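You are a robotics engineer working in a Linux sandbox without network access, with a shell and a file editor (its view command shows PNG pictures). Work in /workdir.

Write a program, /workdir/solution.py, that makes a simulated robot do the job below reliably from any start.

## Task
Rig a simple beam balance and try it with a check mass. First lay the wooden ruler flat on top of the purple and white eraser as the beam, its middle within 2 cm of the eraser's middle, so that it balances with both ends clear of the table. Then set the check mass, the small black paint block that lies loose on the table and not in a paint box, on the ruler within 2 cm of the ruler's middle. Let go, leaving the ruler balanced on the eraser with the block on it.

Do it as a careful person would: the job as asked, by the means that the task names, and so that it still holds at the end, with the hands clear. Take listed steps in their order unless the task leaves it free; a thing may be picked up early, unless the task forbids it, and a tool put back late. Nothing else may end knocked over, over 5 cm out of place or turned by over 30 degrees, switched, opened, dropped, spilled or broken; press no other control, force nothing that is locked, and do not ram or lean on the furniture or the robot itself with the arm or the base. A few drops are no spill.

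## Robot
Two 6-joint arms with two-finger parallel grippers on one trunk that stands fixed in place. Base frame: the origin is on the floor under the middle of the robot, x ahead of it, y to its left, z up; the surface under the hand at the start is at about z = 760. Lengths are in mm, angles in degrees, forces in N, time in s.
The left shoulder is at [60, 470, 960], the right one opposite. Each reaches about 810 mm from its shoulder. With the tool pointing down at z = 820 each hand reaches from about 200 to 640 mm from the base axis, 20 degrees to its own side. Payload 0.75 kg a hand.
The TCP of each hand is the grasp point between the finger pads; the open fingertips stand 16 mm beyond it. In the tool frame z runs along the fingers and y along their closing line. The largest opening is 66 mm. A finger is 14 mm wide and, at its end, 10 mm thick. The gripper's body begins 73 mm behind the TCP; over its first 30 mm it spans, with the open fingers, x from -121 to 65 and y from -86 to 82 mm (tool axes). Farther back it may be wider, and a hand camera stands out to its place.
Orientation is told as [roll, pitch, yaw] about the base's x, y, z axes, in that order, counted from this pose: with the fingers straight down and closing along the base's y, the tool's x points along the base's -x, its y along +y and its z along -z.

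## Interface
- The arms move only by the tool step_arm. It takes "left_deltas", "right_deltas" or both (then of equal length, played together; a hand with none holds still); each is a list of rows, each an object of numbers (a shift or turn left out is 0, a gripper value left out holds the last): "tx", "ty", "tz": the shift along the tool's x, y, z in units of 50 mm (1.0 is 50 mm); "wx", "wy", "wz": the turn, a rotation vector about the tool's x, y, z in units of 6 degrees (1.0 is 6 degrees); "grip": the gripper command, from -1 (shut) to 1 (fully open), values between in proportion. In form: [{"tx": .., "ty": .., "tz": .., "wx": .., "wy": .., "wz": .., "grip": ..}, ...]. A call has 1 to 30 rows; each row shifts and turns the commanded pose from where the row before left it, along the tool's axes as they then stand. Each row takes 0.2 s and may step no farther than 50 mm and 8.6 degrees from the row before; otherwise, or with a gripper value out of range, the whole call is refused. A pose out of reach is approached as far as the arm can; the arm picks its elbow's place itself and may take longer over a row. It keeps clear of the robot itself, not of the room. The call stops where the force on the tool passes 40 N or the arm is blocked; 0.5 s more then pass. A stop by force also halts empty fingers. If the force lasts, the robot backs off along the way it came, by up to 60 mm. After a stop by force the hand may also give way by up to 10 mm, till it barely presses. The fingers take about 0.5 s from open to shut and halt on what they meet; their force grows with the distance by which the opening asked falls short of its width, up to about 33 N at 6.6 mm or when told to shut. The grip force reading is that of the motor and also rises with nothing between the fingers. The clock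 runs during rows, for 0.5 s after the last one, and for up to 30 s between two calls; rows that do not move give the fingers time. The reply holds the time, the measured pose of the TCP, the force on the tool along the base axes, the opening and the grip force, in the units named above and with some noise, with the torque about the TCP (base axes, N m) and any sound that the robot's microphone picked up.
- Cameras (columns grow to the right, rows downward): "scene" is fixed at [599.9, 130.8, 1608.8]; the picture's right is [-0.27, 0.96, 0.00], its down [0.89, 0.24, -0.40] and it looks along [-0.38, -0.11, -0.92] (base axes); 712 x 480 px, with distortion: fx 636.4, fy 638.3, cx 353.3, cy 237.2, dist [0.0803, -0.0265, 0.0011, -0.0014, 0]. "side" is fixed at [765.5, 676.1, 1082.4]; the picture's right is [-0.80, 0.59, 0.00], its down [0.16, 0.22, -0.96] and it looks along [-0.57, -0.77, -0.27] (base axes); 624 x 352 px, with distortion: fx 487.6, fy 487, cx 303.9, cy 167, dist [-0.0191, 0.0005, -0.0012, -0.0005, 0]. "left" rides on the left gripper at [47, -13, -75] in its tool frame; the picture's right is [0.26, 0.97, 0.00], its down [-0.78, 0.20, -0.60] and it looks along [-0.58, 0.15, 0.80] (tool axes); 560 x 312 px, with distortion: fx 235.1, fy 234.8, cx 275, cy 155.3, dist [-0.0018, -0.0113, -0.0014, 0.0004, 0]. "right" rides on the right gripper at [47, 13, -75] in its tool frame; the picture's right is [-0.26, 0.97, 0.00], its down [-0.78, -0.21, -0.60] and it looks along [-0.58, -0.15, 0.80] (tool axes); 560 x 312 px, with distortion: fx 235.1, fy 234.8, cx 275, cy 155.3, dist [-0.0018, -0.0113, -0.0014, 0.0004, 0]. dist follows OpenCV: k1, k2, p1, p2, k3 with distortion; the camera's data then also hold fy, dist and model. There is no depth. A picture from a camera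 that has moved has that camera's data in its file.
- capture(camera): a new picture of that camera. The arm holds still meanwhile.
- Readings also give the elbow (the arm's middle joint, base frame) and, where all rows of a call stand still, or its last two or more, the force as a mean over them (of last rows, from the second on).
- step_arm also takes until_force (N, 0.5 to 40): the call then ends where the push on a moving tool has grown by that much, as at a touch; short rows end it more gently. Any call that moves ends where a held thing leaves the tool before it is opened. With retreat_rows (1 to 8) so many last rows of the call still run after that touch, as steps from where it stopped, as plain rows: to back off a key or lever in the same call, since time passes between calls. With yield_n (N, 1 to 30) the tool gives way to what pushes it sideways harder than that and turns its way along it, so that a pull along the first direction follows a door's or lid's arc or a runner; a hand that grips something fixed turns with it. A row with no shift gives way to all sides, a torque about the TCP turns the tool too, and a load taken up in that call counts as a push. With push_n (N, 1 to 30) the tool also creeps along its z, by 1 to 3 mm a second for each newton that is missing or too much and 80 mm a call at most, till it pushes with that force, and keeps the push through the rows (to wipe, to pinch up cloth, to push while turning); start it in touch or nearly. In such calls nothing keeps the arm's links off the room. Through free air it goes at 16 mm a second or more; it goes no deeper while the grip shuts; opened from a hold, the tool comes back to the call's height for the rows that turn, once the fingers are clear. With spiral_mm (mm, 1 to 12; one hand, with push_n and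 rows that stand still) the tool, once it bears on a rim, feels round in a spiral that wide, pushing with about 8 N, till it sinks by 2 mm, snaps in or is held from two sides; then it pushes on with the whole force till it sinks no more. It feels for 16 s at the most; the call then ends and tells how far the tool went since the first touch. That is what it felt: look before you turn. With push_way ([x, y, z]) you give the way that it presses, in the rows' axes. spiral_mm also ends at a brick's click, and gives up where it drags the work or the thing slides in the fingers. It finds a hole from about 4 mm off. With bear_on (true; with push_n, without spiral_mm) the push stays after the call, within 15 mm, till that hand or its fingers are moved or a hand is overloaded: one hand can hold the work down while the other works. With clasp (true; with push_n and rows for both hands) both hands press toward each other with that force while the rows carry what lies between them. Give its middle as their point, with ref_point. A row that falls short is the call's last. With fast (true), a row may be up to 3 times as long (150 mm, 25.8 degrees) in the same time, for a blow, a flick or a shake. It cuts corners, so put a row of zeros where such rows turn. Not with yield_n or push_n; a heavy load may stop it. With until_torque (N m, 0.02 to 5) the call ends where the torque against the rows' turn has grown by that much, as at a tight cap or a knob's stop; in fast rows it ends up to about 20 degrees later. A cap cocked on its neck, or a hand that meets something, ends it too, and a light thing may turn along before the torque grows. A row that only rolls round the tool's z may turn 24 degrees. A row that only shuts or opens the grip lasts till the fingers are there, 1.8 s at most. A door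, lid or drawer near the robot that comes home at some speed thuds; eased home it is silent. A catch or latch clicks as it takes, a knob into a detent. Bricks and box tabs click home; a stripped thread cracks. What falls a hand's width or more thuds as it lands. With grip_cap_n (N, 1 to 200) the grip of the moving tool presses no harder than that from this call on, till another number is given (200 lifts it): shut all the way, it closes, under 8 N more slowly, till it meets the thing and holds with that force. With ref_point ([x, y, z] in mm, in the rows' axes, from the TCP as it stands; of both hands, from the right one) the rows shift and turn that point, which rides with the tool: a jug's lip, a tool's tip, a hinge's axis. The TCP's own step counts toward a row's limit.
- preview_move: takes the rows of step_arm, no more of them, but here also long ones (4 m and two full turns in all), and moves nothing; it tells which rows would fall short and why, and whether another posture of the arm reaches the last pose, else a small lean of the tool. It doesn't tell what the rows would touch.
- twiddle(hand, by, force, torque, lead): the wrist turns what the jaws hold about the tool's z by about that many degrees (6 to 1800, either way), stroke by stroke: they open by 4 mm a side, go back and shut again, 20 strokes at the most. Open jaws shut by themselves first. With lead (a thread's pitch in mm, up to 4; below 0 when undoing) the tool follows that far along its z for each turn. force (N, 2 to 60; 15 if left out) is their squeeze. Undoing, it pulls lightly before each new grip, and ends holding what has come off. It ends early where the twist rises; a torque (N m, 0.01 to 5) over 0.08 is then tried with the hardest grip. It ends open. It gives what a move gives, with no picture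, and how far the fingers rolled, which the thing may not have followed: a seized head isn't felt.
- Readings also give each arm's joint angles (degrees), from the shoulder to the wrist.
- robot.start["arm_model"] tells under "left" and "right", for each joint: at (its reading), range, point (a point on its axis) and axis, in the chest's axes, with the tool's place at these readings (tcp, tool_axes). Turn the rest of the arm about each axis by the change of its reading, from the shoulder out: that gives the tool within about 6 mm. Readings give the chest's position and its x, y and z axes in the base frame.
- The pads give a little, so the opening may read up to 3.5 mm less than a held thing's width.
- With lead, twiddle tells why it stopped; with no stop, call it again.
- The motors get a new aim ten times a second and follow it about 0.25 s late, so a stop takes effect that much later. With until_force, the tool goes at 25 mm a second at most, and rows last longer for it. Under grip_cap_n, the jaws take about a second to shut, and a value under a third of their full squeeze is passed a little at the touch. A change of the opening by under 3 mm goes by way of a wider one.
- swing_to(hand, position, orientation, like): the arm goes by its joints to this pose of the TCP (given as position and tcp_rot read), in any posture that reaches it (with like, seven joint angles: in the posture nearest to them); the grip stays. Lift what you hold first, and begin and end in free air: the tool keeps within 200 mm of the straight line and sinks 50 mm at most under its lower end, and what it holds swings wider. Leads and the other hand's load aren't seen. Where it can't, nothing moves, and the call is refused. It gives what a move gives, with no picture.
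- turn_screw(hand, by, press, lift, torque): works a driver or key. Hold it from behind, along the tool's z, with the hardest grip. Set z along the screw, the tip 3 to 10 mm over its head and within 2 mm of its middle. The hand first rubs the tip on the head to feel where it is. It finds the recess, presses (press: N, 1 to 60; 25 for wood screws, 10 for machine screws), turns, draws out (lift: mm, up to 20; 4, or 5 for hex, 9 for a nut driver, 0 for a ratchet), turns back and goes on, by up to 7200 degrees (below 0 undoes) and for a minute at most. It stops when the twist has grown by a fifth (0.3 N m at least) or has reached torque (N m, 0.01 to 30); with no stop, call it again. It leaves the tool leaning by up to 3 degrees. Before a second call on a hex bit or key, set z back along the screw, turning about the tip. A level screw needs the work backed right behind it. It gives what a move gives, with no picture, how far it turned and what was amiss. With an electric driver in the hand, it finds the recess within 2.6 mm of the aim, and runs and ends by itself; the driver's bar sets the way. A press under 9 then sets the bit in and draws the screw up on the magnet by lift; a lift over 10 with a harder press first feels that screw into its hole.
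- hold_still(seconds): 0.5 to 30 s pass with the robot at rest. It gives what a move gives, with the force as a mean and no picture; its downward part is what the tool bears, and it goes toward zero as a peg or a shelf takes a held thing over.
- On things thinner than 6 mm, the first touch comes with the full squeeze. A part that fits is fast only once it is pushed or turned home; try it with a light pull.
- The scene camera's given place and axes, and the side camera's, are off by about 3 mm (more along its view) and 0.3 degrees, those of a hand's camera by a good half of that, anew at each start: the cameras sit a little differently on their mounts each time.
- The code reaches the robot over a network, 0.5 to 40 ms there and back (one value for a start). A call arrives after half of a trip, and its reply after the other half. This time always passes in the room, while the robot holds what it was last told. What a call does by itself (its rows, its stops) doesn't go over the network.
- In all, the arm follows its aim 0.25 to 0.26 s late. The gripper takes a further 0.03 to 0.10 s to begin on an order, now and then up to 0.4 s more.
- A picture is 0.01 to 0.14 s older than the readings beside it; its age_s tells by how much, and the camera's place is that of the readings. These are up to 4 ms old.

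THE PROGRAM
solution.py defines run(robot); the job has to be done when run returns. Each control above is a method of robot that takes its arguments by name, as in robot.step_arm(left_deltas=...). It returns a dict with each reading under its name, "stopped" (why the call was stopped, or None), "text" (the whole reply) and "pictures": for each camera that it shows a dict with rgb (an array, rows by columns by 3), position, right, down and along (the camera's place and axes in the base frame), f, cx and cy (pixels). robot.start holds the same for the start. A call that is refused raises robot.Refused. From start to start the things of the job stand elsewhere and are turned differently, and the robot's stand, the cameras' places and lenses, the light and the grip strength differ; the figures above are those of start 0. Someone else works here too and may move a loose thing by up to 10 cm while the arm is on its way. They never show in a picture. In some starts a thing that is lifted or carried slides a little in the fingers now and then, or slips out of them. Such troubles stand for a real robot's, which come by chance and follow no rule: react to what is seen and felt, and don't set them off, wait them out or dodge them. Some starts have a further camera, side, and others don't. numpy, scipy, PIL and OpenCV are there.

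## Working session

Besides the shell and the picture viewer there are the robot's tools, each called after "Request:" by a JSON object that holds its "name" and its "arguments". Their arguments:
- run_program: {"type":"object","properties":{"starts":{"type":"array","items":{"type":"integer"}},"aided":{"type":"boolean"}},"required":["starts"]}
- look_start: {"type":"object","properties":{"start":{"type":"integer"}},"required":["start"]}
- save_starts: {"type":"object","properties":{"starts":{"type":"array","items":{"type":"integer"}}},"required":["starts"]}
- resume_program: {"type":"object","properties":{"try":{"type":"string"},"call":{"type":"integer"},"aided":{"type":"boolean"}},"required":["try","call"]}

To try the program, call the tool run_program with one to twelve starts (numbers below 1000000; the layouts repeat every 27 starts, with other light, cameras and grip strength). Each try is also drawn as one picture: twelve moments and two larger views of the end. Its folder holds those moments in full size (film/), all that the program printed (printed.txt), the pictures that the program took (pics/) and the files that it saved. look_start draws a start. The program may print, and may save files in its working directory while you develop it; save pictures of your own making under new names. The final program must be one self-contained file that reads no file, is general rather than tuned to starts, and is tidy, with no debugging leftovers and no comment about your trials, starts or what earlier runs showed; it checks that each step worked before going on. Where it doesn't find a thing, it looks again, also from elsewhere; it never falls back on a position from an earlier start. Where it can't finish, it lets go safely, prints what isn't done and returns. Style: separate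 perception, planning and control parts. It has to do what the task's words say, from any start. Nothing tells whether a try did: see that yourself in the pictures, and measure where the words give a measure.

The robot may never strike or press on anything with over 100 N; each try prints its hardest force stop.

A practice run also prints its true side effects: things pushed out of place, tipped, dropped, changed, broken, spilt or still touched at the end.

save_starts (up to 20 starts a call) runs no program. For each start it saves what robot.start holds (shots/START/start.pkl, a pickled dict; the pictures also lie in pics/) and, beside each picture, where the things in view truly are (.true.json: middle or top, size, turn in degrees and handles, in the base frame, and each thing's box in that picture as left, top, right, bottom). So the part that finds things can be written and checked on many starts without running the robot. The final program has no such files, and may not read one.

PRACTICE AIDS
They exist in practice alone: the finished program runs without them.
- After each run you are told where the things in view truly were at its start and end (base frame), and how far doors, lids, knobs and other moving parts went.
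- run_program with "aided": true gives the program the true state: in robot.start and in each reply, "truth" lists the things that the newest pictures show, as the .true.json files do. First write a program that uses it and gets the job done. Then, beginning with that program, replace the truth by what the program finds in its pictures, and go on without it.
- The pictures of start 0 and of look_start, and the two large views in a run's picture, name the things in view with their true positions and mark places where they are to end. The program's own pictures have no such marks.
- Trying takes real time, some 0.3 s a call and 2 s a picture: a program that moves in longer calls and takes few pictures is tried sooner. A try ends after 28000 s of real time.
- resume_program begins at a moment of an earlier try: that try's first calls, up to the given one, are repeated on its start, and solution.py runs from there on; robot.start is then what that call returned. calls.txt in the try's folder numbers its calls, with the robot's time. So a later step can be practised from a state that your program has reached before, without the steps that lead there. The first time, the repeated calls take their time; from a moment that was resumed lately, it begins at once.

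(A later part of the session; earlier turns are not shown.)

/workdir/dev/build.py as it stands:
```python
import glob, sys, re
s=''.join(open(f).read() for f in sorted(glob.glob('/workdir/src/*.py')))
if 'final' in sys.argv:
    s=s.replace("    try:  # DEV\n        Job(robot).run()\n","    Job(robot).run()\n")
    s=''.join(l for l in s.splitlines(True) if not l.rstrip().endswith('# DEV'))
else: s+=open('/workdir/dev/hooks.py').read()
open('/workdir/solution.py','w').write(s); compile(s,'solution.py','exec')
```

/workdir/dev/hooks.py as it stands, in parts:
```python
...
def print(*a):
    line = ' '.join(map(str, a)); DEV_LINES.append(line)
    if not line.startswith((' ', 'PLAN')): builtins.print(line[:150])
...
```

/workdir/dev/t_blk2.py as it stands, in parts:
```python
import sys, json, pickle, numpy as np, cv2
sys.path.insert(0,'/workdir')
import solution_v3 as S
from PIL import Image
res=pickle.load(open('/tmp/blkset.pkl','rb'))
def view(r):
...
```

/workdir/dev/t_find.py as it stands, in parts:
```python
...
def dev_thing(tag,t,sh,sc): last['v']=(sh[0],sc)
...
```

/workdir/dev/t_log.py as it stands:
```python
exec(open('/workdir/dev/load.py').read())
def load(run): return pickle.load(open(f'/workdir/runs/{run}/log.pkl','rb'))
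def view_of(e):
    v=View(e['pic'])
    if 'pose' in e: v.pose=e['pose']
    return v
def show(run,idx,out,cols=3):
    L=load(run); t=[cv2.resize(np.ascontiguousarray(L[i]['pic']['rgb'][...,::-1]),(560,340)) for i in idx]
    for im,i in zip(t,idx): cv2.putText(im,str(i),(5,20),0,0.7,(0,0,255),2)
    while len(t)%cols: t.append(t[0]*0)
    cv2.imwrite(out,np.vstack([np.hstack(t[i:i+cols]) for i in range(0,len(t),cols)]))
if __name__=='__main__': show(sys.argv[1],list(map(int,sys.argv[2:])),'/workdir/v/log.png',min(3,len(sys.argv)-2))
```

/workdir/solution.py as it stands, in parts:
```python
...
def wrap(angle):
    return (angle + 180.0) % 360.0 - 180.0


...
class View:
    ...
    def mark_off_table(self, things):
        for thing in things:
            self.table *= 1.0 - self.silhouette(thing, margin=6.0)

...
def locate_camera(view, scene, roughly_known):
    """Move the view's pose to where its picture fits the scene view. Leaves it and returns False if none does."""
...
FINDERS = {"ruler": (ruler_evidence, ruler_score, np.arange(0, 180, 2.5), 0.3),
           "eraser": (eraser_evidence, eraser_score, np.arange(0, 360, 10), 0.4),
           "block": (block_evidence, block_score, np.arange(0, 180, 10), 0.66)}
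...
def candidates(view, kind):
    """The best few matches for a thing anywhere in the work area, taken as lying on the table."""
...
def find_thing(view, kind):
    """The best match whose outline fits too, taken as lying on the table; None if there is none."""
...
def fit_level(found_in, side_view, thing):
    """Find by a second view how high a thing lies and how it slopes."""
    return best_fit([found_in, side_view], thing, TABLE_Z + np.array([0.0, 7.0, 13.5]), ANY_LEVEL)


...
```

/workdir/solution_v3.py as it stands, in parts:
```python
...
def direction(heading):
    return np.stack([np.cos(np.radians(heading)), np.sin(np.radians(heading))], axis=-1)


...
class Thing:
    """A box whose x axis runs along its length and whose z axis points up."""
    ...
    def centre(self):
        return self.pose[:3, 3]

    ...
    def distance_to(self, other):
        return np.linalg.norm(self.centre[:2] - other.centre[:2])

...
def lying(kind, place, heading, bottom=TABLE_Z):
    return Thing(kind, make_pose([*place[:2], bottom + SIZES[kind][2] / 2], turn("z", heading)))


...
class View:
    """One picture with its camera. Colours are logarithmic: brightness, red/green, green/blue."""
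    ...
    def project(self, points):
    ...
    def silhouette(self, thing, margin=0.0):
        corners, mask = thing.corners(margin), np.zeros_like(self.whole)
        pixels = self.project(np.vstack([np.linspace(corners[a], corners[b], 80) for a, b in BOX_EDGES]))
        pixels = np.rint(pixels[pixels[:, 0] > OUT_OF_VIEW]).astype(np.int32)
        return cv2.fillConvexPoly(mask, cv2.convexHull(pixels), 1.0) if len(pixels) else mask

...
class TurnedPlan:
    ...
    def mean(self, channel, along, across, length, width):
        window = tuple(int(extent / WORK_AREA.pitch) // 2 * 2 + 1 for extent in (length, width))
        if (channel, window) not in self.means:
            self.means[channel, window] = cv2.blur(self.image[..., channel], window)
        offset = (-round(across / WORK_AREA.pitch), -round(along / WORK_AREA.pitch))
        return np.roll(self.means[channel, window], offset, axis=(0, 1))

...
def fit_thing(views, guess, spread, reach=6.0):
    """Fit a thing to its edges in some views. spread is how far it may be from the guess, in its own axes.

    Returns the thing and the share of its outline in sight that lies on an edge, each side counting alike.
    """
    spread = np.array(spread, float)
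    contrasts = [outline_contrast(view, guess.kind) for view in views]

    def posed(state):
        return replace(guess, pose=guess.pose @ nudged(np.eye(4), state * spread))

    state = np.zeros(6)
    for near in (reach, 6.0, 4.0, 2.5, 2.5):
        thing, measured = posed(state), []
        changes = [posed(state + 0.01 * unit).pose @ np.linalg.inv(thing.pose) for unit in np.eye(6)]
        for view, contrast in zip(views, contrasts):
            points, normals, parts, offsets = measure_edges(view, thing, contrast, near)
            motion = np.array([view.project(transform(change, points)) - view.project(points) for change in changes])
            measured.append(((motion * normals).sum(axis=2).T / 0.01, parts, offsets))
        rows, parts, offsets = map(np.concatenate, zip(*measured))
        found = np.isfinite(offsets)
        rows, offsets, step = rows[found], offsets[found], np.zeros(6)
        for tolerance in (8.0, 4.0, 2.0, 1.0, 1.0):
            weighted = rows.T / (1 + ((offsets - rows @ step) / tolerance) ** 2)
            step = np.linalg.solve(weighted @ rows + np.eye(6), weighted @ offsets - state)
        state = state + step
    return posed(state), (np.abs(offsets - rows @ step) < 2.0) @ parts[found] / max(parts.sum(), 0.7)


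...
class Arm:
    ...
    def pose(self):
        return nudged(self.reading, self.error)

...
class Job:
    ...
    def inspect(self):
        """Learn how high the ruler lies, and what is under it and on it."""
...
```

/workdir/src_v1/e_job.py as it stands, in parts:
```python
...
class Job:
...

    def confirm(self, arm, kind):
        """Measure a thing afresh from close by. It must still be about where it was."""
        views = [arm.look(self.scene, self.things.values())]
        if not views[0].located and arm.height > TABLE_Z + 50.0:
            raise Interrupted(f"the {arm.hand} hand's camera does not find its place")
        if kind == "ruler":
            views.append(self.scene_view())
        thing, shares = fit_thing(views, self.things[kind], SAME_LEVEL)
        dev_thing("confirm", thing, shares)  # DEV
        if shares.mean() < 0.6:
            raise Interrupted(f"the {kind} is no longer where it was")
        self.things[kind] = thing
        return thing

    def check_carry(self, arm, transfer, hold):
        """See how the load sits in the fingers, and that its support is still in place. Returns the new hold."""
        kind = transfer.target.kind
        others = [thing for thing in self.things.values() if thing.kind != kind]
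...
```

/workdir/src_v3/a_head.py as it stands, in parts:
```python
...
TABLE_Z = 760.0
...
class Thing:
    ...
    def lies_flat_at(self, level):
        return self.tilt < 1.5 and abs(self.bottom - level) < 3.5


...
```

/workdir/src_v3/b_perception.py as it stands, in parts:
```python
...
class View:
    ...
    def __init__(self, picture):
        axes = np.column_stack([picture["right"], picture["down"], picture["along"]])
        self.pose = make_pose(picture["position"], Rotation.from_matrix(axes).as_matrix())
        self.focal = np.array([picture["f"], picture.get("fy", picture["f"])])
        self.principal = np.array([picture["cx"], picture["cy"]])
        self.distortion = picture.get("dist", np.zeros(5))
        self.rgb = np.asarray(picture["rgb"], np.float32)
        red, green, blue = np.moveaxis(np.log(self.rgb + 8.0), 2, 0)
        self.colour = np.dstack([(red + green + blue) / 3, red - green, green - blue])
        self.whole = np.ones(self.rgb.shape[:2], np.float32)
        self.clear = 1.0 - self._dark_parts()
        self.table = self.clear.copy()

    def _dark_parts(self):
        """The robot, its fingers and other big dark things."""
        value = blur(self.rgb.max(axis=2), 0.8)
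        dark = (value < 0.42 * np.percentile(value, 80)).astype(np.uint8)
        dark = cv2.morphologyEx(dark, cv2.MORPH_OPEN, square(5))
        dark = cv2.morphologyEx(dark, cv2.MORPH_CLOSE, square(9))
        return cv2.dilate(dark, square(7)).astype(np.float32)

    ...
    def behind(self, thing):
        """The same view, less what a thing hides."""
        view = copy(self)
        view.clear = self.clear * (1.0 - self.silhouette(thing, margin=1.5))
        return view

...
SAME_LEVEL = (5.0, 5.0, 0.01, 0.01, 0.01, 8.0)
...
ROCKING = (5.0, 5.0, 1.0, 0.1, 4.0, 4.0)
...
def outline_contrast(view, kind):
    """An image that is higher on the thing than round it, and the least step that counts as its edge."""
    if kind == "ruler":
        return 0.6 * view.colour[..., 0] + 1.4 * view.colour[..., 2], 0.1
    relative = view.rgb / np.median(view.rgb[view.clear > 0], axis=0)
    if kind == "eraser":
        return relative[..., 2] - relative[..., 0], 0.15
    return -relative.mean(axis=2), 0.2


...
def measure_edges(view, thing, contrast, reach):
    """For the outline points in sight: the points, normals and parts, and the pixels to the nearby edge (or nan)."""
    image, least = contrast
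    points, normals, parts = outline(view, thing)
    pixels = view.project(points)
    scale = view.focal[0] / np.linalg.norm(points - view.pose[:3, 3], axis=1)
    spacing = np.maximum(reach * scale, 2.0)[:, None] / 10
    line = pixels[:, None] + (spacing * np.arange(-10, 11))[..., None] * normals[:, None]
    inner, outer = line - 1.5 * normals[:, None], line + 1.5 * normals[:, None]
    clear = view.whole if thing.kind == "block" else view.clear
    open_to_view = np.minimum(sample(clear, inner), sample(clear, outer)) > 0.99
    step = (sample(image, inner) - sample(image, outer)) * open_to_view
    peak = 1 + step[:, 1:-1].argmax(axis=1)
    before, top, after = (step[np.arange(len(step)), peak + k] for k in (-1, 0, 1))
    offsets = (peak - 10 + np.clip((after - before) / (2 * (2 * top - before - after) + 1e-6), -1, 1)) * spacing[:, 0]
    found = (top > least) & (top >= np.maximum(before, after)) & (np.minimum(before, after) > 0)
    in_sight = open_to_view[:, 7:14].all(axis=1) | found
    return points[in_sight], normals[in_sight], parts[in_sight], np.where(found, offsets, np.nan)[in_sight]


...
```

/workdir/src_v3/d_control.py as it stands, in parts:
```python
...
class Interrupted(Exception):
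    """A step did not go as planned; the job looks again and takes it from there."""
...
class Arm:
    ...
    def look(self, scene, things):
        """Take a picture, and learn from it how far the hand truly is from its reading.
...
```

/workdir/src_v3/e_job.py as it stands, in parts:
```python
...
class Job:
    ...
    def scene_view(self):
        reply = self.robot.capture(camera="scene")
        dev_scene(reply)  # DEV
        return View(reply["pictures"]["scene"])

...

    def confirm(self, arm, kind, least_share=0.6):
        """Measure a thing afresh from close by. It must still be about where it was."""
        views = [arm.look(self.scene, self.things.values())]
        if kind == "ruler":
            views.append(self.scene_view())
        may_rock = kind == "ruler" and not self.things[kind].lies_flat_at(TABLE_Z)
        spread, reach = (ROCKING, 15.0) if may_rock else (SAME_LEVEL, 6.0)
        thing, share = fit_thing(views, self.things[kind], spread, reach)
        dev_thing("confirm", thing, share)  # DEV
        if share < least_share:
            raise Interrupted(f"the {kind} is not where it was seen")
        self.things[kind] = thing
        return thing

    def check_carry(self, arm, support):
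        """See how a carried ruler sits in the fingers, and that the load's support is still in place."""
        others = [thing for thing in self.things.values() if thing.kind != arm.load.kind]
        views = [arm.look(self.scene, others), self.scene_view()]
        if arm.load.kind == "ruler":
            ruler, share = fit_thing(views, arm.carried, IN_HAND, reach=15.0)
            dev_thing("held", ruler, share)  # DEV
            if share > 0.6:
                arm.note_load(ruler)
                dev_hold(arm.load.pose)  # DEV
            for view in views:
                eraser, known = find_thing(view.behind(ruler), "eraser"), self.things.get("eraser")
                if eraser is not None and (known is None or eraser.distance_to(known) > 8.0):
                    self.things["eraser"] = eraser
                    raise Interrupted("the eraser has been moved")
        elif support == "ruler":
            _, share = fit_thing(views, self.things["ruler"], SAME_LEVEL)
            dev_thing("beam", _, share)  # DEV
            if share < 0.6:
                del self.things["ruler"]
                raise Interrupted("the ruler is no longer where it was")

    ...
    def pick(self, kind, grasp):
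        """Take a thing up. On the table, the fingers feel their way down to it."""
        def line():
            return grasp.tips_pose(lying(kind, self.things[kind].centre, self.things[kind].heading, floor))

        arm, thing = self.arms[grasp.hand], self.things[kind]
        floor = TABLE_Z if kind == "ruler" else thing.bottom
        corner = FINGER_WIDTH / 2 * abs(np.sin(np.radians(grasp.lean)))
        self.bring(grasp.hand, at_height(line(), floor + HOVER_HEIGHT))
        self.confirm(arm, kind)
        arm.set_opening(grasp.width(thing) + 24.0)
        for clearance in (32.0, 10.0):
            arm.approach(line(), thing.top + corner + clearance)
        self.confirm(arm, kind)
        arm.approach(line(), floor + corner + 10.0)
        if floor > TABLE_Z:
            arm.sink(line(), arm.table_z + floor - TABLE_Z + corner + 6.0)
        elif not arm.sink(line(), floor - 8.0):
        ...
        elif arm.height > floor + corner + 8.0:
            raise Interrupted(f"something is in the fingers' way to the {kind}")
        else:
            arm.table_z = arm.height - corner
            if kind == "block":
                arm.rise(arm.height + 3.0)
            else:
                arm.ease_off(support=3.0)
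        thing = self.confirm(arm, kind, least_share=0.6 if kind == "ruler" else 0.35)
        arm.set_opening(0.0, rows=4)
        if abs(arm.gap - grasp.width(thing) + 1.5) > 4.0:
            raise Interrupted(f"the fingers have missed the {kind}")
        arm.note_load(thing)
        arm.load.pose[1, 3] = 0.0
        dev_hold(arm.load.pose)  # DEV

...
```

View /tmp/blk2.png

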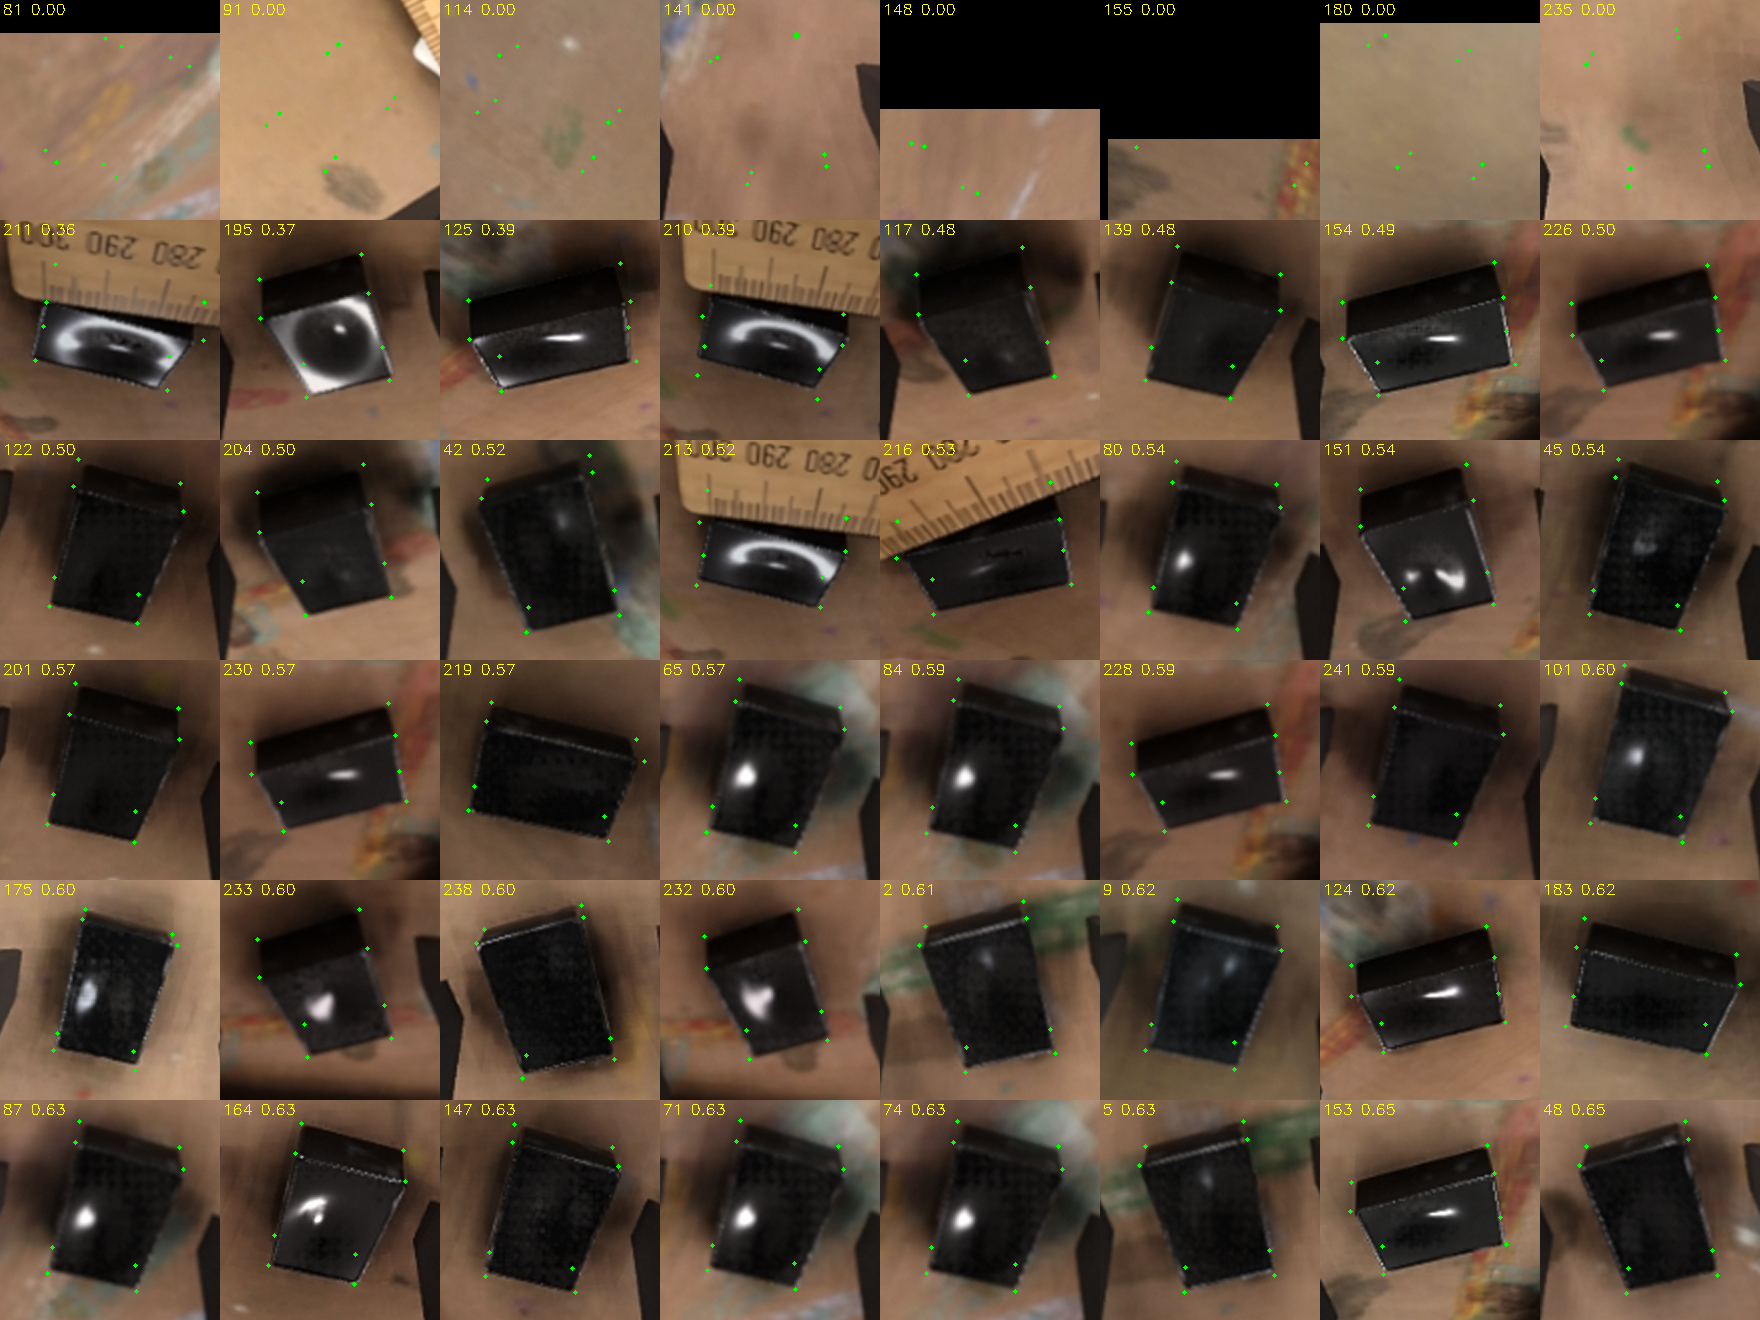

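```bash
cd /workdir && cat > dev/t_blk3.py <<'E'
import sys, json, pickle, numpy as np, cv2, inspect
cv2.setNumThreads(1)
sys.path.insert(0,'/workdir')
import solution_v3 as S
from PIL import Image
from copy import copy
from dataclasses import replace
res=pickle.load(open('/tmp/blkset.pkl','rb'))
def view(r):
    f=r['f']; d=json.load(open(f[:-4]+'.json')); d['rgb']=np.array(Image.open(f).convert('RGB')); v=S.View(d); v.pose=r['pose']; return v
data=[]
for i,r in enumerate(res):
    v=view(r); b=S.Thing('block',r['block']); c=v.project(b.centre[None])[0]
    if not (0<c[0]<560 and -20<c[1]<312) or i in (81,91,114,141,148,155,180,235): continue
    v.whole=v.whole*(1-v.silhouette(S.Thing('ruler',r['ruler']),1.5)) if 'cover' in sys.argv else v.whole
    data.append((i,v,b))
src=inspect.getsource(S.fit_thing)
def variant(tolmm):
    s=src.replace("(np.abs(offsets - rows @ step) < 2.0)","(np.abs(offsets - rows @ step) < max(2.0,%f*views[0].focal[0]/np.linalg.norm(guess.centre-views[0].pose[:3,3])))"%tolmm)
    exec(s,S.__dict__)
def rel(v): return v.rgb/np.median(v.rgb[v.clear>0],axis=0)
def c_lin(v,k): return -rel(v).mean(2),0.2
def c_lin1(v,k): return -rel(v).mean(2),0.12
def c_sqrt(v,k): return -np.sqrt(rel(v).mean(2)),0.12
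def c_clip(v,k): return -np.sqrt(np.minimum(rel(v).mean(2),1.0)),0.12
def c_chroma(v,k):
    r=rel(v); w=v.rgb[...,0]-v.rgb[...,2]; w=w/np.median(w[v.clear>0])
    return -np.sqrt(np.clip(np.minimum(r.mean(2),w+0.15),0,None)),0.12
def c_mix(v,k):
    r=rel(v); w=v.rgb[...,0]-v.rgb[...,2]; w=w/np.median(w[v.clear>0])
    return -(r.mean(2)+w)/2,0.15
rng=np.random.default_rng(0)
for name,tol,con in (('A',0,c_lin),('B',1.5,c_lin),('B1',1.5,c_lin1),('sqrt',1.5,c_sqrt),('chroma',1.5,c_chroma),('mix',1.5,c_mix)):
    variant(tol); 
    pos=[];err=[];neg=[]
    rng=np.random.default_rng(0)
    for i,v,b in data:
        cc=con(v,'block'); S.outline_contrast=lambda v_,k,cc=cc:cc
        t,sh=S.fit_thing([v],b,S.SAME_LEVEL,6.0); pos.append(sh); err.append(t.distance_to(b))
        for d in (9,14,22,40):
            g=S.lying('block',b.centre[:2]+d*S.direction(rng.uniform(0,360)),b.heading+rng.normal()*10)
            t,sh=S.fit_thing([v],g,S.SAME_LEVEL,6.0)
            if t.distance_to(b)>5: neg.append(sh)
    print(name,'pos',np.sort(pos)[:10].round(2),np.percentile(pos,[10,50]).round(2),'err',np.percentile(err,[50,90,99,100]).round(1),'neg',len(neg),np.percentile(neg,[50,90,97,99,100]).round(2),flush=True)
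E
(OMP_NUM_THREADS=1 python3 dev/t_blk3.py > /tmp/a.txt &  OMP_NUM_THREADS=1 python3 dev/t_blk3.py cover > /tmp/b.txt; wait); cat /tmp/a.txt; echo; cat /tmp/b.txt
```

```text
A pos [0.36 0.37 0.39 0.39 0.48 0.48 0.49 0.5  0.5  0.5 ] [0.6  0.79] err [0.6 1.  2.7 5.4] neg 760 [0.11 0.33 0.42 0.56 0.63]
B pos [0.37 0.38 0.39 0.48 0.48 0.5  0.5  0.54 0.54 0.59] [0.69 0.85] err [0.6 1.  2.7 5.4] neg 760 [0.12 0.35 0.44 0.57 0.7 ]
B1 pos [0.5  0.53 0.57 0.65 0.65 0.66 0.69 0.71 0.73 0.73] [0.8  0.95] err [0.6 1.  2.7 5.9] neg 730 [0.19 0.43 0.57 0.67 0.83]
sqrt pos [0.43 0.5  0.5  0.54 0.73 0.73 0.74 0.74 0.74 0.74] [0.77 0.92] err [0.6 1.2 2.8 5.9] neg 752 [0.15 0.39 0.5  0.67 0.72]
chroma pos [0.5  0.5  0.52 0.52 0.54 0.54 0.54 0.56 0.58 0.58] [0.68 0.96] err [0.7 1.1 2.8 6.2] neg 733 [0.15 0.39 0.48 0.6  0.74]
mix pos [0.59 0.6  0.61 0.63 0.63 0.65 0.65 0.65 0.67 0.67] [0.8  0.98] err [0.6 1.  2.8 5.5] neg 754 [0.15 0.4  0.52 0.61 0.7 ]

A pos [0.37 0.39 0.48 0.48 0.49 0.5  0.5  0.5  0.52 0.54] [0.6  0.79] err [0.6 1.  2.7 4.3] neg 759 [0.11 0.33 0.43 0.56 0.67]
B pos [0.37 0.39 0.48 0.5  0.5  0.54 0.54 0.59 0.61 0.61] [0.69 0.87] err [0.6 1.  2.7 4.3] neg 759 [0.12 0.35 0.48 0.6  0.7 ]
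B1 pos [0.5  0.63 0.65 0.65 0.69 0.73 0.73 0.73 0.73 0.74] [0.8  0.95] err [0.6 1.  2.7 4.3] neg 728 [0.19 0.42 0.57 0.67 0.83]
sqrt pos [0.5  0.63 0.64 0.73 0.73 0.74 0.74 0.75 0.75 0.75] [0.78 0.93] err [0.6 1.1 2.8 3.2] neg 751 [0.15 0.39 0.5  0.67 0.72]
chroma pos [0.5  0.52 0.52 0.54 0.54 0.54 0.58 0.58 0.59 0.59] [0.73 0.97] err [0.7 1.1 2.3 2.8] neg 734 [0.15 0.39 0.5  0.62 0.74]
mix pos [0.59 0.61 0.63 0.65 0.65 0.65 0.67 0.67 0.67 0.69] [0.82 0.98] err [0.6 1.  2.2 2.9] neg 753 [0.15 0.4  0.52 0.63 0.7 ]
```

```bash
cd /workdir && python3 - <<'E'
s=open('dev/t_blk3.py').read()
s=s.replace("rng=np.random.default_rng(0)\nfor name","""def mk(a,least):
    def c(v,k):
        r=rel(v); w=v.rgb[...,0]-v.rgb[...,2]; w=w/np.median(w[v.clear>0])
        return -((1-a)*r.mean(2)+a*w),least
    return c
def mk2(a,least):
    def c(v,k):
        w=v.rgb[...,0]-a*v.rgb[...,2]; w=w/np.median(w[v.clear>0])
        return -w,least
    return c
V=(('mix0',0,c_mix),('mix.2',1.5,mk(.5,.2)),('r-.6b',1.5,mk2(.6,.15))) if 'one' in sys.argv else (('r-.75b',1.5,mk2(.75,.15)),('r-.75b t0',0,mk2(.75,.15)),('r-.5b',1.5,mk2(.5,.15)))
rng=np.random.default_rng(0)
for name""")
import re
s=re.sub(r"for name,tol,con in \(\('A'.*:\n","for name,tol,con in V:\n",s)
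open('dev/t_blk4.py','w').write(s)
E
(OMP_NUM_THREADS=1 python3 dev/t_blk4.py cover one > /tmp/a.txt &  OMP_NUM_THREADS=1 python3 dev/t_blk4.py cover > /tmp/b.txt; wait); cat /tmp/a.txt; echo; cat /tmp/b.txt; cat dev/t_find.py dev/t_insp2.py dev/load.py
```

```text
mix0 pos [0.54 0.57 0.63 0.63 0.63 0.63 0.65 0.65 0.65 0.65] [0.77 0.94] err [0.6 1.  2.2 2.9] neg 753 [0.13 0.38 0.5  0.61 0.67]
mix.2 pos [0.43 0.47 0.48 0.5  0.52 0.52 0.52 0.54 0.54 0.54] [0.72 0.93] err [0.5 0.9 2.2 2.9] neg 767 [0.1  0.37 0.48 0.56 0.9 ]
r-.6b pos [0.59 0.62 0.63 0.65 0.65 0.67 0.67 0.67 0.69 0.7 ] [0.82 0.98] err [0.6 1.  2.2 2.8] neg 748 [0.13 0.4  0.52 0.62 0.69]

r-.75b pos [0.58 0.59 0.6  0.63 0.63 0.63 0.65 0.65 0.66 0.67] [0.85 1.  ] err [0.5 1.  2.2 2.8] neg 747 [0.13 0.4  0.52 0.57 0.75]
r-.75b t0 pos [0.52 0.56 0.59 0.6  0.6  0.61 0.63 0.63 0.65 0.65] [0.8  0.96] err [0.5 1.  2.2 2.8] neg 747 [0.12 0.39 0.5  0.57 0.75]
r-.5b pos [0.58 0.59 0.65 0.65 0.65 0.67 0.67 0.67 0.67 0.69] [0.81 0.98] err [0.6 1.  2.2 2.8] neg 756 [0.15 0.4  0.52 0.61 0.69]
exec(open('/workdir/dev/load.py').read())
last={}
def dev_thing(tag,t,sh,sc): last['v']=(sh[0],sc)
for i in map(int,sys.argv[1:]):
    s=pickle.load(open(f'shots/{i}/start.pkl','rb')); v=View(s['pictures']['scene'])
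    T=true_things(json.load(open(f'shots/{i}/pics/000_scene.true.json'))['things']); o=f'{i:3d} '; t0=time.time()
    for k in SIZES:
        last.clear(); g=find_thing(v,k)
        if g is None: o+=f'{k} NONE {last} | '; continue
        if k not in T: o+=f'{k} FALSE {last} | '; continue
        d=g.centre[:2]-T[k].centre[:2]
        o+=f"{k} {last['v'][1]:.2f} {last['v'][0]:.2f} d {d[0]:5.1f} {d[1]:5.1f} {wrap(2*(g.heading-T[k].heading))/2:5.1f}{'!!!' if np.linalg.norm(d)>20 else ''}| "
    print(o,round(time.time()-t0,1))
import sys; sys.path.insert(0,'/workdir/dev')
from t_log import *
ims=[]
for run in sys.argv[1:]:
    L=load(run)
    f=f'/workdir/runs/{run}/'+('dev.txt' if glob.glob(f'/workdir/runs/{run}/dev.txt') else 'printed.txt')
    lines=open(f).read().split('\n'); 
    for n,l in enumerate(lines):
        if 'INSPECT ruler' in l:
            i=[int(x.split()[1]) for x in lines[:n] if x.startswith('  LOOK')][-1]
            j=max(k for k in range(i) if L[k]['cam']=='scene')
            sc,v=view_of(L[j]),view_of(L[i])
            T=dict(L[i]['things'])
            g=Thing('ruler',T['ruler'])
            r,sh=fit_level([sc,v],g)
            if 'eraser' not in T: continue
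            e0=Thing('eraser',T['eraser'])
            e,sh=fit_thing([sc.behind(r),v.behind(r)],e0,SAME_LEVEL)
            tr=[x for x in lines[:n] if 'TRUE eraser' in x]
            print(run,i,e.centre[:2]-e0.centre[:2],'%.1f'%(e.heading-e0.heading),sh,'cross %.0f'%(wrap(2*(r.heading-e.heading))/2),tr[0][17:],tr[-1][17:])
            im=np.ascontiguousarray(L[i]['pic']['rgb'][...,::-1]); c=v.project(e.centre).astype(int)
            im=cv2.resize(im,None,fx=3,fy=3,interpolation=cv2.INTER_CUBIC)
            for p in v.project(outline(v,e)[0]): cv2.circle(im,tuple((p*3+1).astype(int)),1,(0,255,0),-1)
            ims.append(cv2.getRectSubPix(im,(330,200),(float(c[0]*3),float(c[1]*3))))
while len(ims)%5: ims.append(ims[0]*0)
cv2.imwrite('/workdir/v/log.png',np.vstack([np.hstack(ims[i:i+5]) for i in range(0,len(ims),5)]))
import glob, pickle, json, sys, time, numpy as np
np.set_printoptions(suppress=True,linewidth=220,precision=2)
exec(''.join(open(f).read() for f in sorted(glob.glob('/workdir/src/*.py'))))
NAMES={'ruler':'ruler','eraser':'eraser','block':'lamp black paint pan'}
def true_things(lst):
    t={x['name']:x for x in lst}; out={}
    for k,n in NAMES.items():
        if n in t:
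            out[k]=lying(k,t[n]['centre'],t[n]['yaw']+(90 if k=='block' else 0),t[n]['foot_top_z'][0]); out[k].raw=t[n]
    return out
def dev_thing(*a): pass
```

```bash
cd /workdir && python3 - <<'E'
import re
p='src/b_perception.py'; s=open(p).read()
s=s.replace("""        self.clear = 1.0 - self._dark_parts()
""","""        self.uncovered = self.whole
        self.clear = 1.0 - self._dark_parts()
""")
s=s.replace("""        view.clear = self.clear * (1.0 - self.silhouette(thing, margin=1.5))
""","""        view.uncovered = 1.0 - self.silhouette(thing, margin=1.5)
        view.clear = self.clear * view.uncovered
""")
s=s.replace("""    return -relative.mean(axis=2), 0.2
""","""    return 0.7 * relative[..., 2] - 1.7 * relative[..., 0], 0.15  # black or gleaming, never warm like the wood
""")
s=s.replace("""    clear = view.whole if thing.kind == "block" else view.clear""","""    clear = view.uncovered if thing.kind == "block" else view.clear""")
open(p,'w').write(s)
p='src/e_job.py'; s=open(p).read()
old=s[s.index("    def confirm("):s.index("    def check_carry")]
new='''    def confirm(self, arm, kind):
        """Measure a thing afresh from close by. It must still be about where it was."""
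        views, ruler = [arm.look(self.scene, self.things.values())], self.things["ruler"]
        if kind == "ruler":
            views.append(self.scene_view())
        elif ruler.bottom > self.things[kind].centre[2]:
            views = [views[0].behind(ruler)]
        may_rock = kind == "ruler" and not ruler.lies_flat_at(TABLE_Z)
        spread, reach = (ROCKING, 15.0) if may_rock else (SAME_LEVEL, 6.0)
        thing, share = fit_thing(views, self.things[kind], spread, reach)
        dev_thing("confirm", thing, share)  # DEV
        if share < (0.6 if kind == "ruler" else 0.45):
            raise Interrupted(f"the {kind} is not where it was seen")
        self.things[kind] = thing
        return thing

'''
s=s.replace(old,new).replace("""self.confirm(arm, kind, least_share=0.6 if kind == "ruler" else 0.35)""","self.confirm(arm, kind)")
open(p,'w').write(s)
E
diff -r src_v3 src; (OMP_NUM_THREADS=1 python3 dev/t_find.py $(seq 0 19) > /tmp/a.txt & OMP_NUM_THREADS=1 python3 dev/t_find.py $(seq 20 39) > /tmp/b.txt; wait); cat /tmp/a.txt /tmp/b.txt; cat dev/t_false.py; for r in runs/*; do echo -n "$(basename $r):$(cat $r/printed.txt 2>/dev/null | grep -c 'lost its load') "; done
```

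```text
diff -r src_v3/b_perception.py src/b_perception.py
32a33
>         self.uncovered = self.whole
67c68,69
<         view.clear = self.clear * (1.0 - self.silhouette(thing, margin=1.5))
---
>         view.uncovered = 1.0 - self.silhouette(thing, margin=1.5)
>         view.clear = self.clear * view.uncovered
316c318
<     return -relative.mean(axis=2), 0.2
---
>     return 0.7 * relative[..., 2] - 1.7 * relative[..., 0], 0.15  # black or gleaming, never warm like the wood
346c348
<     clear = view.whole if thing.kind == "block" else view.clear
---
>     clear = view.uncovered if thing.kind == "block" else view.clear
diff -r src_v3/e_job.py src/e_job.py
126c126
<     def confirm(self, arm, kind, least_share=0.6):
---
>     def confirm(self, arm, kind):
128c128
<         views = [arm.look(self.scene, self.things.values())]
---
>         views, ruler = [arm.look(self.scene, self.things.values())], self.things["ruler"]
131c131,133
<         may_rock = kind == "ruler" and not self.things[kind].lies_flat_at(TABLE_Z)
---
>         elif ruler.bottom > self.things[kind].centre[2]:
>             views = [views[0].behind(ruler)]
>         may_rock = kind == "ruler" and not ruler.lies_flat_at(TABLE_Z)
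135c137
<         if share < least_share:
---
>         if share < (0.6 if kind == "ruler" else 0.45):
191c193
<         thing = self.confirm(arm, kind, least_share=0.6 if kind == "ruler" else 0.35)
---
>         thing = self.confirm(arm, kind)
exec(open('/workdir/dev/load.py').read())
import os
for k in FINDERS: FINDERS[k]=(*FINDERS[k][:3],0.15)
for i in map(int,sys.argv[1:]):
    s=pickle.load(open(f'shots/{i}/start.pkl','rb')); v=View(s['pictures']['scene']); o=f'{i:3d} '
    for k in (os.environ.get("K") or "ruler eraser block").split():
        o+=k+' '
        for n,g in enumerate(candidates(v,k)):
            t,sh=fit_thing([v],g,SAME_LEVEL); o+=f'{v.score:.2f}/{sh[0]:.2f} '
        o+='| '
    print(o,flush=True)
003_start0:0 004_start22:0 005_start22:0 005_start5:0 006_start0:2 006_start1:2 006_start10:0 006_start4:1 007_start13:0 007_start2:0 007_start26:1 008_start12:0 008_start13:3 008_start20:0 008_start21:0 008_start31:0 008_start6:1 009_start16:0 009_start3:0 009_start39:0 009_start6:0 009_start7:0 009_start9:0 010_start11:0 010_start14:0 010_start8:0 011_start15:0 011_start17:1 011_start18:1 011_start22:0 011_start28:0 011_start30:0 011_start33:0 011_start35:1 012_start1001:0 012_start10028:1 012_start11031:0 012_start12034:1 012_start2004:0 012_start3007:0 012_start4010:1 012_start5013:0 012_start6016:2 012_start7019:0 012_start8022:2 012_start9025:0 Traceback (most recent call last):
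  File "/workdir/dev/t_find.py", line 8, in <module>
    last.clear(); g=find_thing(v,k)
                    ~~~~~~~~~~^^^^^
  File "<string>", line 539, in find_thing
  File "/workdir/dev/t_find.py", line 3, in dev_thing
    def dev_thing(tag,t,sh,sc): last['v']=(sh[0],sc)
                                           ~~^^^
IndexError: invalid index to scalar variable.
Traceback (most recent call last):
  File "/workdir/dev/t_find.py", line 8, in <module>
    last.clear(); g=find_thing(v,k)
                    ~~~~~~~~~~^^^^^
  File "<string>", line 539, in find_thing
  File "/workdir/dev/t_find.py", line 3, in dev_thing
    def dev_thing(tag,t,sh,sc): last['v']=(sh[0],sc)
                                           ~~^^^
IndexError: invalid index to scalar variable.
```

```bash
cd /workdir && sed -i 's/sh\[0\]/sh/' dev/t_find.py dev/t_false.py && python3 dev/build.py final && cp solution.py /tmp/sol_new.py && cat > dev/t_blk5.py <<'E'
import sys, json, glob, os, pickle, numpy as np, cv2
cv2.setNumThreads(1)
sys.path[:0]=['/workdir','/tmp']
import solution_v3 as O, sol_new as N
from PIL import Image
from multiprocessing import Pool
def raw(f):
    d=json.load(open(f[:-4]+'.json')); d['rgb']=np.array(Image.open(f).convert('RGB')); return d
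N.FINDERS['block']=(*N.FINDERS['block'][:3],0.3)
def start(i):
    d=raw(f'/workdir/shots/{i}/pics/000_scene.png'); vo,vn=O.View(d),N.View(d)
    T={x['name']:x for x in json.load(open(f'/workdir/shots/{i}/pics/000_scene.true.json'))['things']}.get('lamp black paint pan')
    o=f'{i:3d} '
    for g in N.candidates(vn,'block'):
        a,sa=O.fit_thing([vo],O.Thing('block',g.pose),O.SAME_LEVEL); b,sb=N.fit_thing([vn],g,N.SAME_LEVEL)
        true=T is not None and np.linalg.norm(g.centre[:2]-T['centre'][:2])<20
        h=lambda t: O.wrap(2*(t.heading-T['yaw']-90))/2
        o+=(f'TRUE {sa:.2f}>{sb:.2f} d{a.distance_to(b):.1f} h {h(a):.1f}>{h(b):.1f}' if true else f'false {sa:.2f}>{sb:.2f}')+' | '
    return o
def end(run):
    fs=sorted(glob.glob(f'{run}/pics/*.png'),key=lambda f:int(os.path.basename(f).split('_')[0]))
    fs=[f for f in fs if os.path.exists(f[:-4]+'.json')]
    k=max(i for i,f in enumerate(fs) if 'scene' in f)
    if k==len(fs)-1: return run+' -'
    o=os.path.basename(run)+' '
    for M in (O,N):
        M.FINDERS['block']=(*M.FINDERS['block'][:3],0.66)
        sc=M.View(raw(fs[k])); b=M.find_thing(sc,'block'); r=M.find_thing(sc,'ruler')
        if b is None or r is None: o+='NONE '; continue
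        s0=M.fit_thing([sc],b,M.SAME_LEVEL)[1]
        sc.mark_off_table([b,r]); v=M.View(raw(fs[-1])); v.mark_off_table([b,r]); ok=M.locate_camera(v,sc,False)
        t,sh=M.fit_level(sc,v,b); o+=f'scene {s0:.2f} loc {ok} bottom {t.bottom:.1f} share {sh:.2f} | '
    return o
if __name__=='__main__':
    with Pool(2) as p:
        for o in p.map(start,range(40),1): print(o)
        for o in p.map(end,sorted(r for r in glob.glob('/workdir/runs/*') if int(os.path.basename(r)[:3])>=8),1): print(o)
E
time OMP_NUM_THREADS=1 python3 dev/t_blk5.py
```

```text
  0 TRUE 0.85>0.96 d0.3 h -0.1>0.0 | false 0.46>0.52 | false 0.67>0.54 | 
  1 TRUE 1.00>1.00 d0.1 h 0.1>-0.1 | false 0.65>0.65 | false 0.81>0.81 | 
  2 TRUE 1.00>1.00 d0.5 h -0.7>-1.2 | false 0.63>0.60 | false 0.52>0.54 | 
  3 TRUE 1.00>1.00 d0.3 h 1.1>0.7 | false 0.61>0.52 | false 0.52>0.50 | 
  4 TRUE 1.00>1.00 d0.1 h 0.2>0.8 | false 0.48>0.52 | false 0.63>0.59 | 
  5 TRUE 1.00>1.00 d0.2 h 1.4>1.5 | false 0.37>0.52 | false 0.67>0.74 | 
  6 TRUE 1.00>1.00 d0.5 h -0.5>-0.1 | false 0.43>0.52 | false 0.61>0.48 | 
  7 TRUE 1.00>1.00 d0.4 h -2.0>-0.5 | false 0.48>0.46 | false 0.44>0.43 | 
  8 TRUE 0.96>1.00 d0.8 h 0.8>0.9 | false 0.48>0.48 | false 0.33>0.31 | 
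  9 TRUE 1.00>1.00 d0.1 h -0.2>-0.0 | false 0.76>0.72 | false 0.40>0.39 | 
 10 TRUE 1.00>1.00 d0.1 h -0.9>-0.8 | false 0.52>0.59 | false 0.52>0.52 | 
 11 TRUE 1.00>1.00 d0.7 h 1.1>1.1 | false 0.40>0.46 | false 0.44>0.40 | 
 12 TRUE 1.00>1.00 d0.6 h 0.8>-0.8 | false 0.60>0.60 | false 0.44>0.35 | 
 13 TRUE 0.98>1.00 d0.1 h 2.0>0.2 | false 0.70>0.60 | false 0.31>0.50 | 
 14 TRUE 0.85>1.00 d0.2 h 0.2>0.0 | false 0.42>0.56 | false 0.85>0.80 | 
 15 TRUE 1.00>1.00 d0.2 h -0.5>-0.8 | false 0.40>0.42 | false 0.33>0.37 | 
 16 TRUE 1.00>1.00 d0.4 h -2.9>-1.7 | false 0.33>0.30 | false 0.58>0.61 | 
 17 TRUE 1.00>1.00 d0.5 h -0.3>1.8 | false 0.56>0.46 | false 0.50>0.40 | 
 18 TRUE 0.96>1.00 d0.5 h 2.2>1.5 | false 0.46>0.48 | false 0.83>0.77 | 
 19 TRUE 1.00>1.00 d0.2 h 0.6>0.2 | false 0.41>0.42 | false 0.50>0.50 | 
 20 TRUE 0.96>0.93 d0.1 h -2.4>-0.8 | false 0.46>0.46 | false 0.52>0.46 | 
 21 TRUE 1.00>1.00 d0.4 h 2.2>-0.7 | false 0.37>0.38 | false 0.46>0.39 | 
 22 TRUE 1.00>1.00 d0.2 h 1.3>1.2 | false 0.43>0.46 | false 0.63>0.46 | 
 23 TRUE 1.00>1.00 d0.2 h 1.6>0.9 | false 0.42>0.48 | false 0.50>0.40 | 
 24 TRUE 1.00>1.00 d0.2 h -0.6>-0.1 | false 0.75>0.65 | false 0.63>0.54 | 
 25 TRUE 1.00>1.00 d0.4 h 0.5>0.7 | false 0.48>0.43 | false 0.52>0.46 | 
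 26 TRUE 0.37>0.43 d0.5 h 63.7>61.2 | false 0.31>0.25 | false 0.63>0.50 | 
 27 TRUE 0.90>0.98 d0.8 h -0.8>1.4 | false 0.44>0.42 | false 0.76>0.85 | 
 28 TRUE 1.00>1.00 d0.5 h 0.2>-1.4 | false 0.65>0.63 | false 0.29>0.33 | 
 29 TRUE 0.93>1.00 d0.3 h -0.2>-0.4 | false 0.79>0.77 | false 0.48>0.44 | 
 30 TRUE 1.00>1.00 d0.4 h 0.2>-0.4 | false 0.58>0.52 | false 0.47>0.46 | 
 31 TRUE 0.83>0.87 d0.2 h -0.9>0.0 | false 0.65>0.60 | false 0.42>0.39 | 
 32 TRUE 1.00>1.00 d0.4 h -1.1>-1.3 | false 0.29>0.35 | false 0.65>0.54 | 
 33 TRUE 0.94>0.96 d0.3 h -0.7>-1.1 | false 0.28>0.40 | false 0.43>0.50 | 
 34 TRUE 0.98>1.00 d0.1 h -0.7>-0.1 | false 0.48>0.56 | false 0.46>0.52 | 
 35 TRUE 1.00>1.00 d0.2 h 0.1>-1.0 | false 0.29>0.44 | false 0.58>0.56 | 
 36 TRUE 1.00>1.00 d0.2 h -1.6>-1.4 | false 0.56>0.50 | false 0.31>0.50 | 
 37 TRUE 1.00>1.00 d0.1 h 0.3>0.5 | false 0.54>0.54 | false 0.40>0.55 | 
 38 TRUE 1.00>1.00 d0.7 h -2.5>-1.6 | false 0.38>0.46 | false 0.48>0.48 | 
 39 TRUE 1.00>1.00 d0.3 h 2.0>0.3 | false 0.70>0.61 | false 0.75>0.73 | 
008_start12 scene 0.98 loc True bottom 773.8 share 0.96 | scene 1.00 loc True bottom 774.3 share 1.00 | 
008_start13 scene 1.00 loc True bottom 774.7 share 1.00 | scene 1.00 loc True bottom 775.0 share 1.00 | 
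008_start20 scene 0.94 loc True bottom 774.6 share 0.97 | scene 1.00 loc True bottom 774.8 share 1.00 | 
008_start21 scene 1.00 loc True bottom 774.0 share 0.99 | scene 1.00 loc True bottom 774.2 share 1.00 | 
008_start31 scene 0.98 loc True bottom 775.2 share 0.95 | scene 1.00 loc True bottom 775.8 share 1.00 | 
008_start6 scene 1.00 loc True bottom 775.5 share 0.96 | scene 1.00 loc True bottom 774.7 share 1.00 | 
009_start16 scene 0.98 loc True bottom 773.4 share 1.00 | scene 0.98 loc True bottom 774.1 share 0.99 | 
009_start3 scene 1.00 loc True bottom 774.0 share 0.99 | scene 1.00 loc True bottom 774.3 share 1.00 | 
009_start39 scene 0.98 loc True bottom 774.3 share 0.97 | scene 1.00 loc True bottom 774.1 share 1.00 | 
009_start6 scene 1.00 loc True bottom 774.0 share 1.00 | scene 1.00 loc True bottom 773.9 share 1.00 | 
009_start7 scene 1.00 loc True bottom 770.8 share 1.00 | scene 0.93 loc True bottom 770.4 share 0.98 | 
009_start9 scene 1.00 loc True bottom 774.9 share 1.00 | scene 1.00 loc True bottom 774.7 share 1.00 | 
010_start11 scene 1.00 loc True bottom 773.8 share 1.00 | scene 0.92 loc True bottom 773.3 share 0.96 | 
010_start14 scene 1.00 loc True bottom 774.8 share 1.00 | scene 1.00 loc True bottom 774.5 share 1.00 | 
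010_start8 scene 0.96 loc True bottom 772.4 share 0.96 | scene 0.93 loc True bottom 772.5 share 0.95 | 
011_start15 scene 1.00 loc True bottom 772.5 share 0.99 | scene 1.00 loc True bottom 772.8 share 1.00 | 
011_start17 scene 1.00 loc True bottom 773.2 share 1.00 | scene 1.00 loc True bottom 773.3 share 1.00 | 
011_start18 scene 1.00 loc True bottom 772.6 share 1.00 | scene 1.00 loc True bottom 772.7 share 1.00 | 
011_start22 scene 1.00 loc True bottom 772.3 share 0.99 | scene 1.00 loc True bottom 772.1 share 1.00 | 
011_start28 scene 1.00 loc True bottom 774.3 share 1.00 | scene 1.00 loc True bottom 774.6 share 1.00 | 
011_start30 scene 1.00 loc True bottom 774.2 share 1.00 | scene 1.00 loc True bottom 774.4 share 1.00 | 
011_start33 scene 1.00 loc True bottom 774.4 share 1.00 | scene 1.00 loc True bottom 774.2 share 1.00 | 
011_start35 scene 1.00 loc True bottom 774.9 share 1.00 | scene 1.00 loc True bottom 774.8 share 1.00 | 
012_start1001 scene 1.00 loc True bottom 774.8 share 1.00 | scene 1.00 loc True bottom 774.7 share 1.00 | 
012_start10028 scene 0.98 loc True bottom 773.9 share 1.00 | scene 1.00 loc True bottom 774.7 share 0.97 | 
012_start11031 scene 1.00 loc True bottom 772.4 share 1.00 | scene 1.00 loc True bottom 773.3 share 1.00 | 
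012_start12034 scene 1.00 loc True bottom 770.2 share 0.98 | scene 1.00 loc True bottom 769.9 share 1.00 | 
012_start2004 scene 1.00 loc True bottom 771.6 share 1.00 | scene 0.88 loc True bottom 772.0 share 0.83 | 
012_start3007 scene 0.98 loc True bottom 770.9 share 0.99 | scene 0.96 loc True bottom 771.0 share 0.97 | 
012_start4010 scene 1.00 loc True bottom 775.0 share 1.00 | scene 1.00 loc True bottom 775.2 share 1.00 | 
012_start5013 scene 0.98 loc True bottom 773.9 share 0.98 | scene 1.00 loc True bottom 773.7 share 0.99 | 
012_start6016 scene 1.00 loc True bottom 771.8 share 1.00 | scene 1.00 loc True bottom 771.0 share 1.00 | 
012_start7019 scene 1.00 loc True bottom 773.7 share 1.00 | scene 1.00 loc True bottom 774.6 share 1.00 | 
012_start8022 scene 1.00 loc True bottom 773.8 share 0.91 | scene 1.00 loc True bottom 774.4 share 0.95 | 
012_start9025 scene 1.00 loc True bottom 773.7 share 0.98 | scene 1.00 loc True bottom 773.2 share 1.00 | 
real	3m51.411s
user	7m18.946s
sys	0m8.169s
```

```bash
cd /workdir && grep -c DEV solution.py; awk 'length>120' solution.py | wc -l; md5sum solution.py; python3 -m pyflakes solution.py 2>&1 | head
```

```text
0
0
9e4626832cf941f3dc140e4a037bd002  solution.py
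python3.13: No module named pyflakes
```

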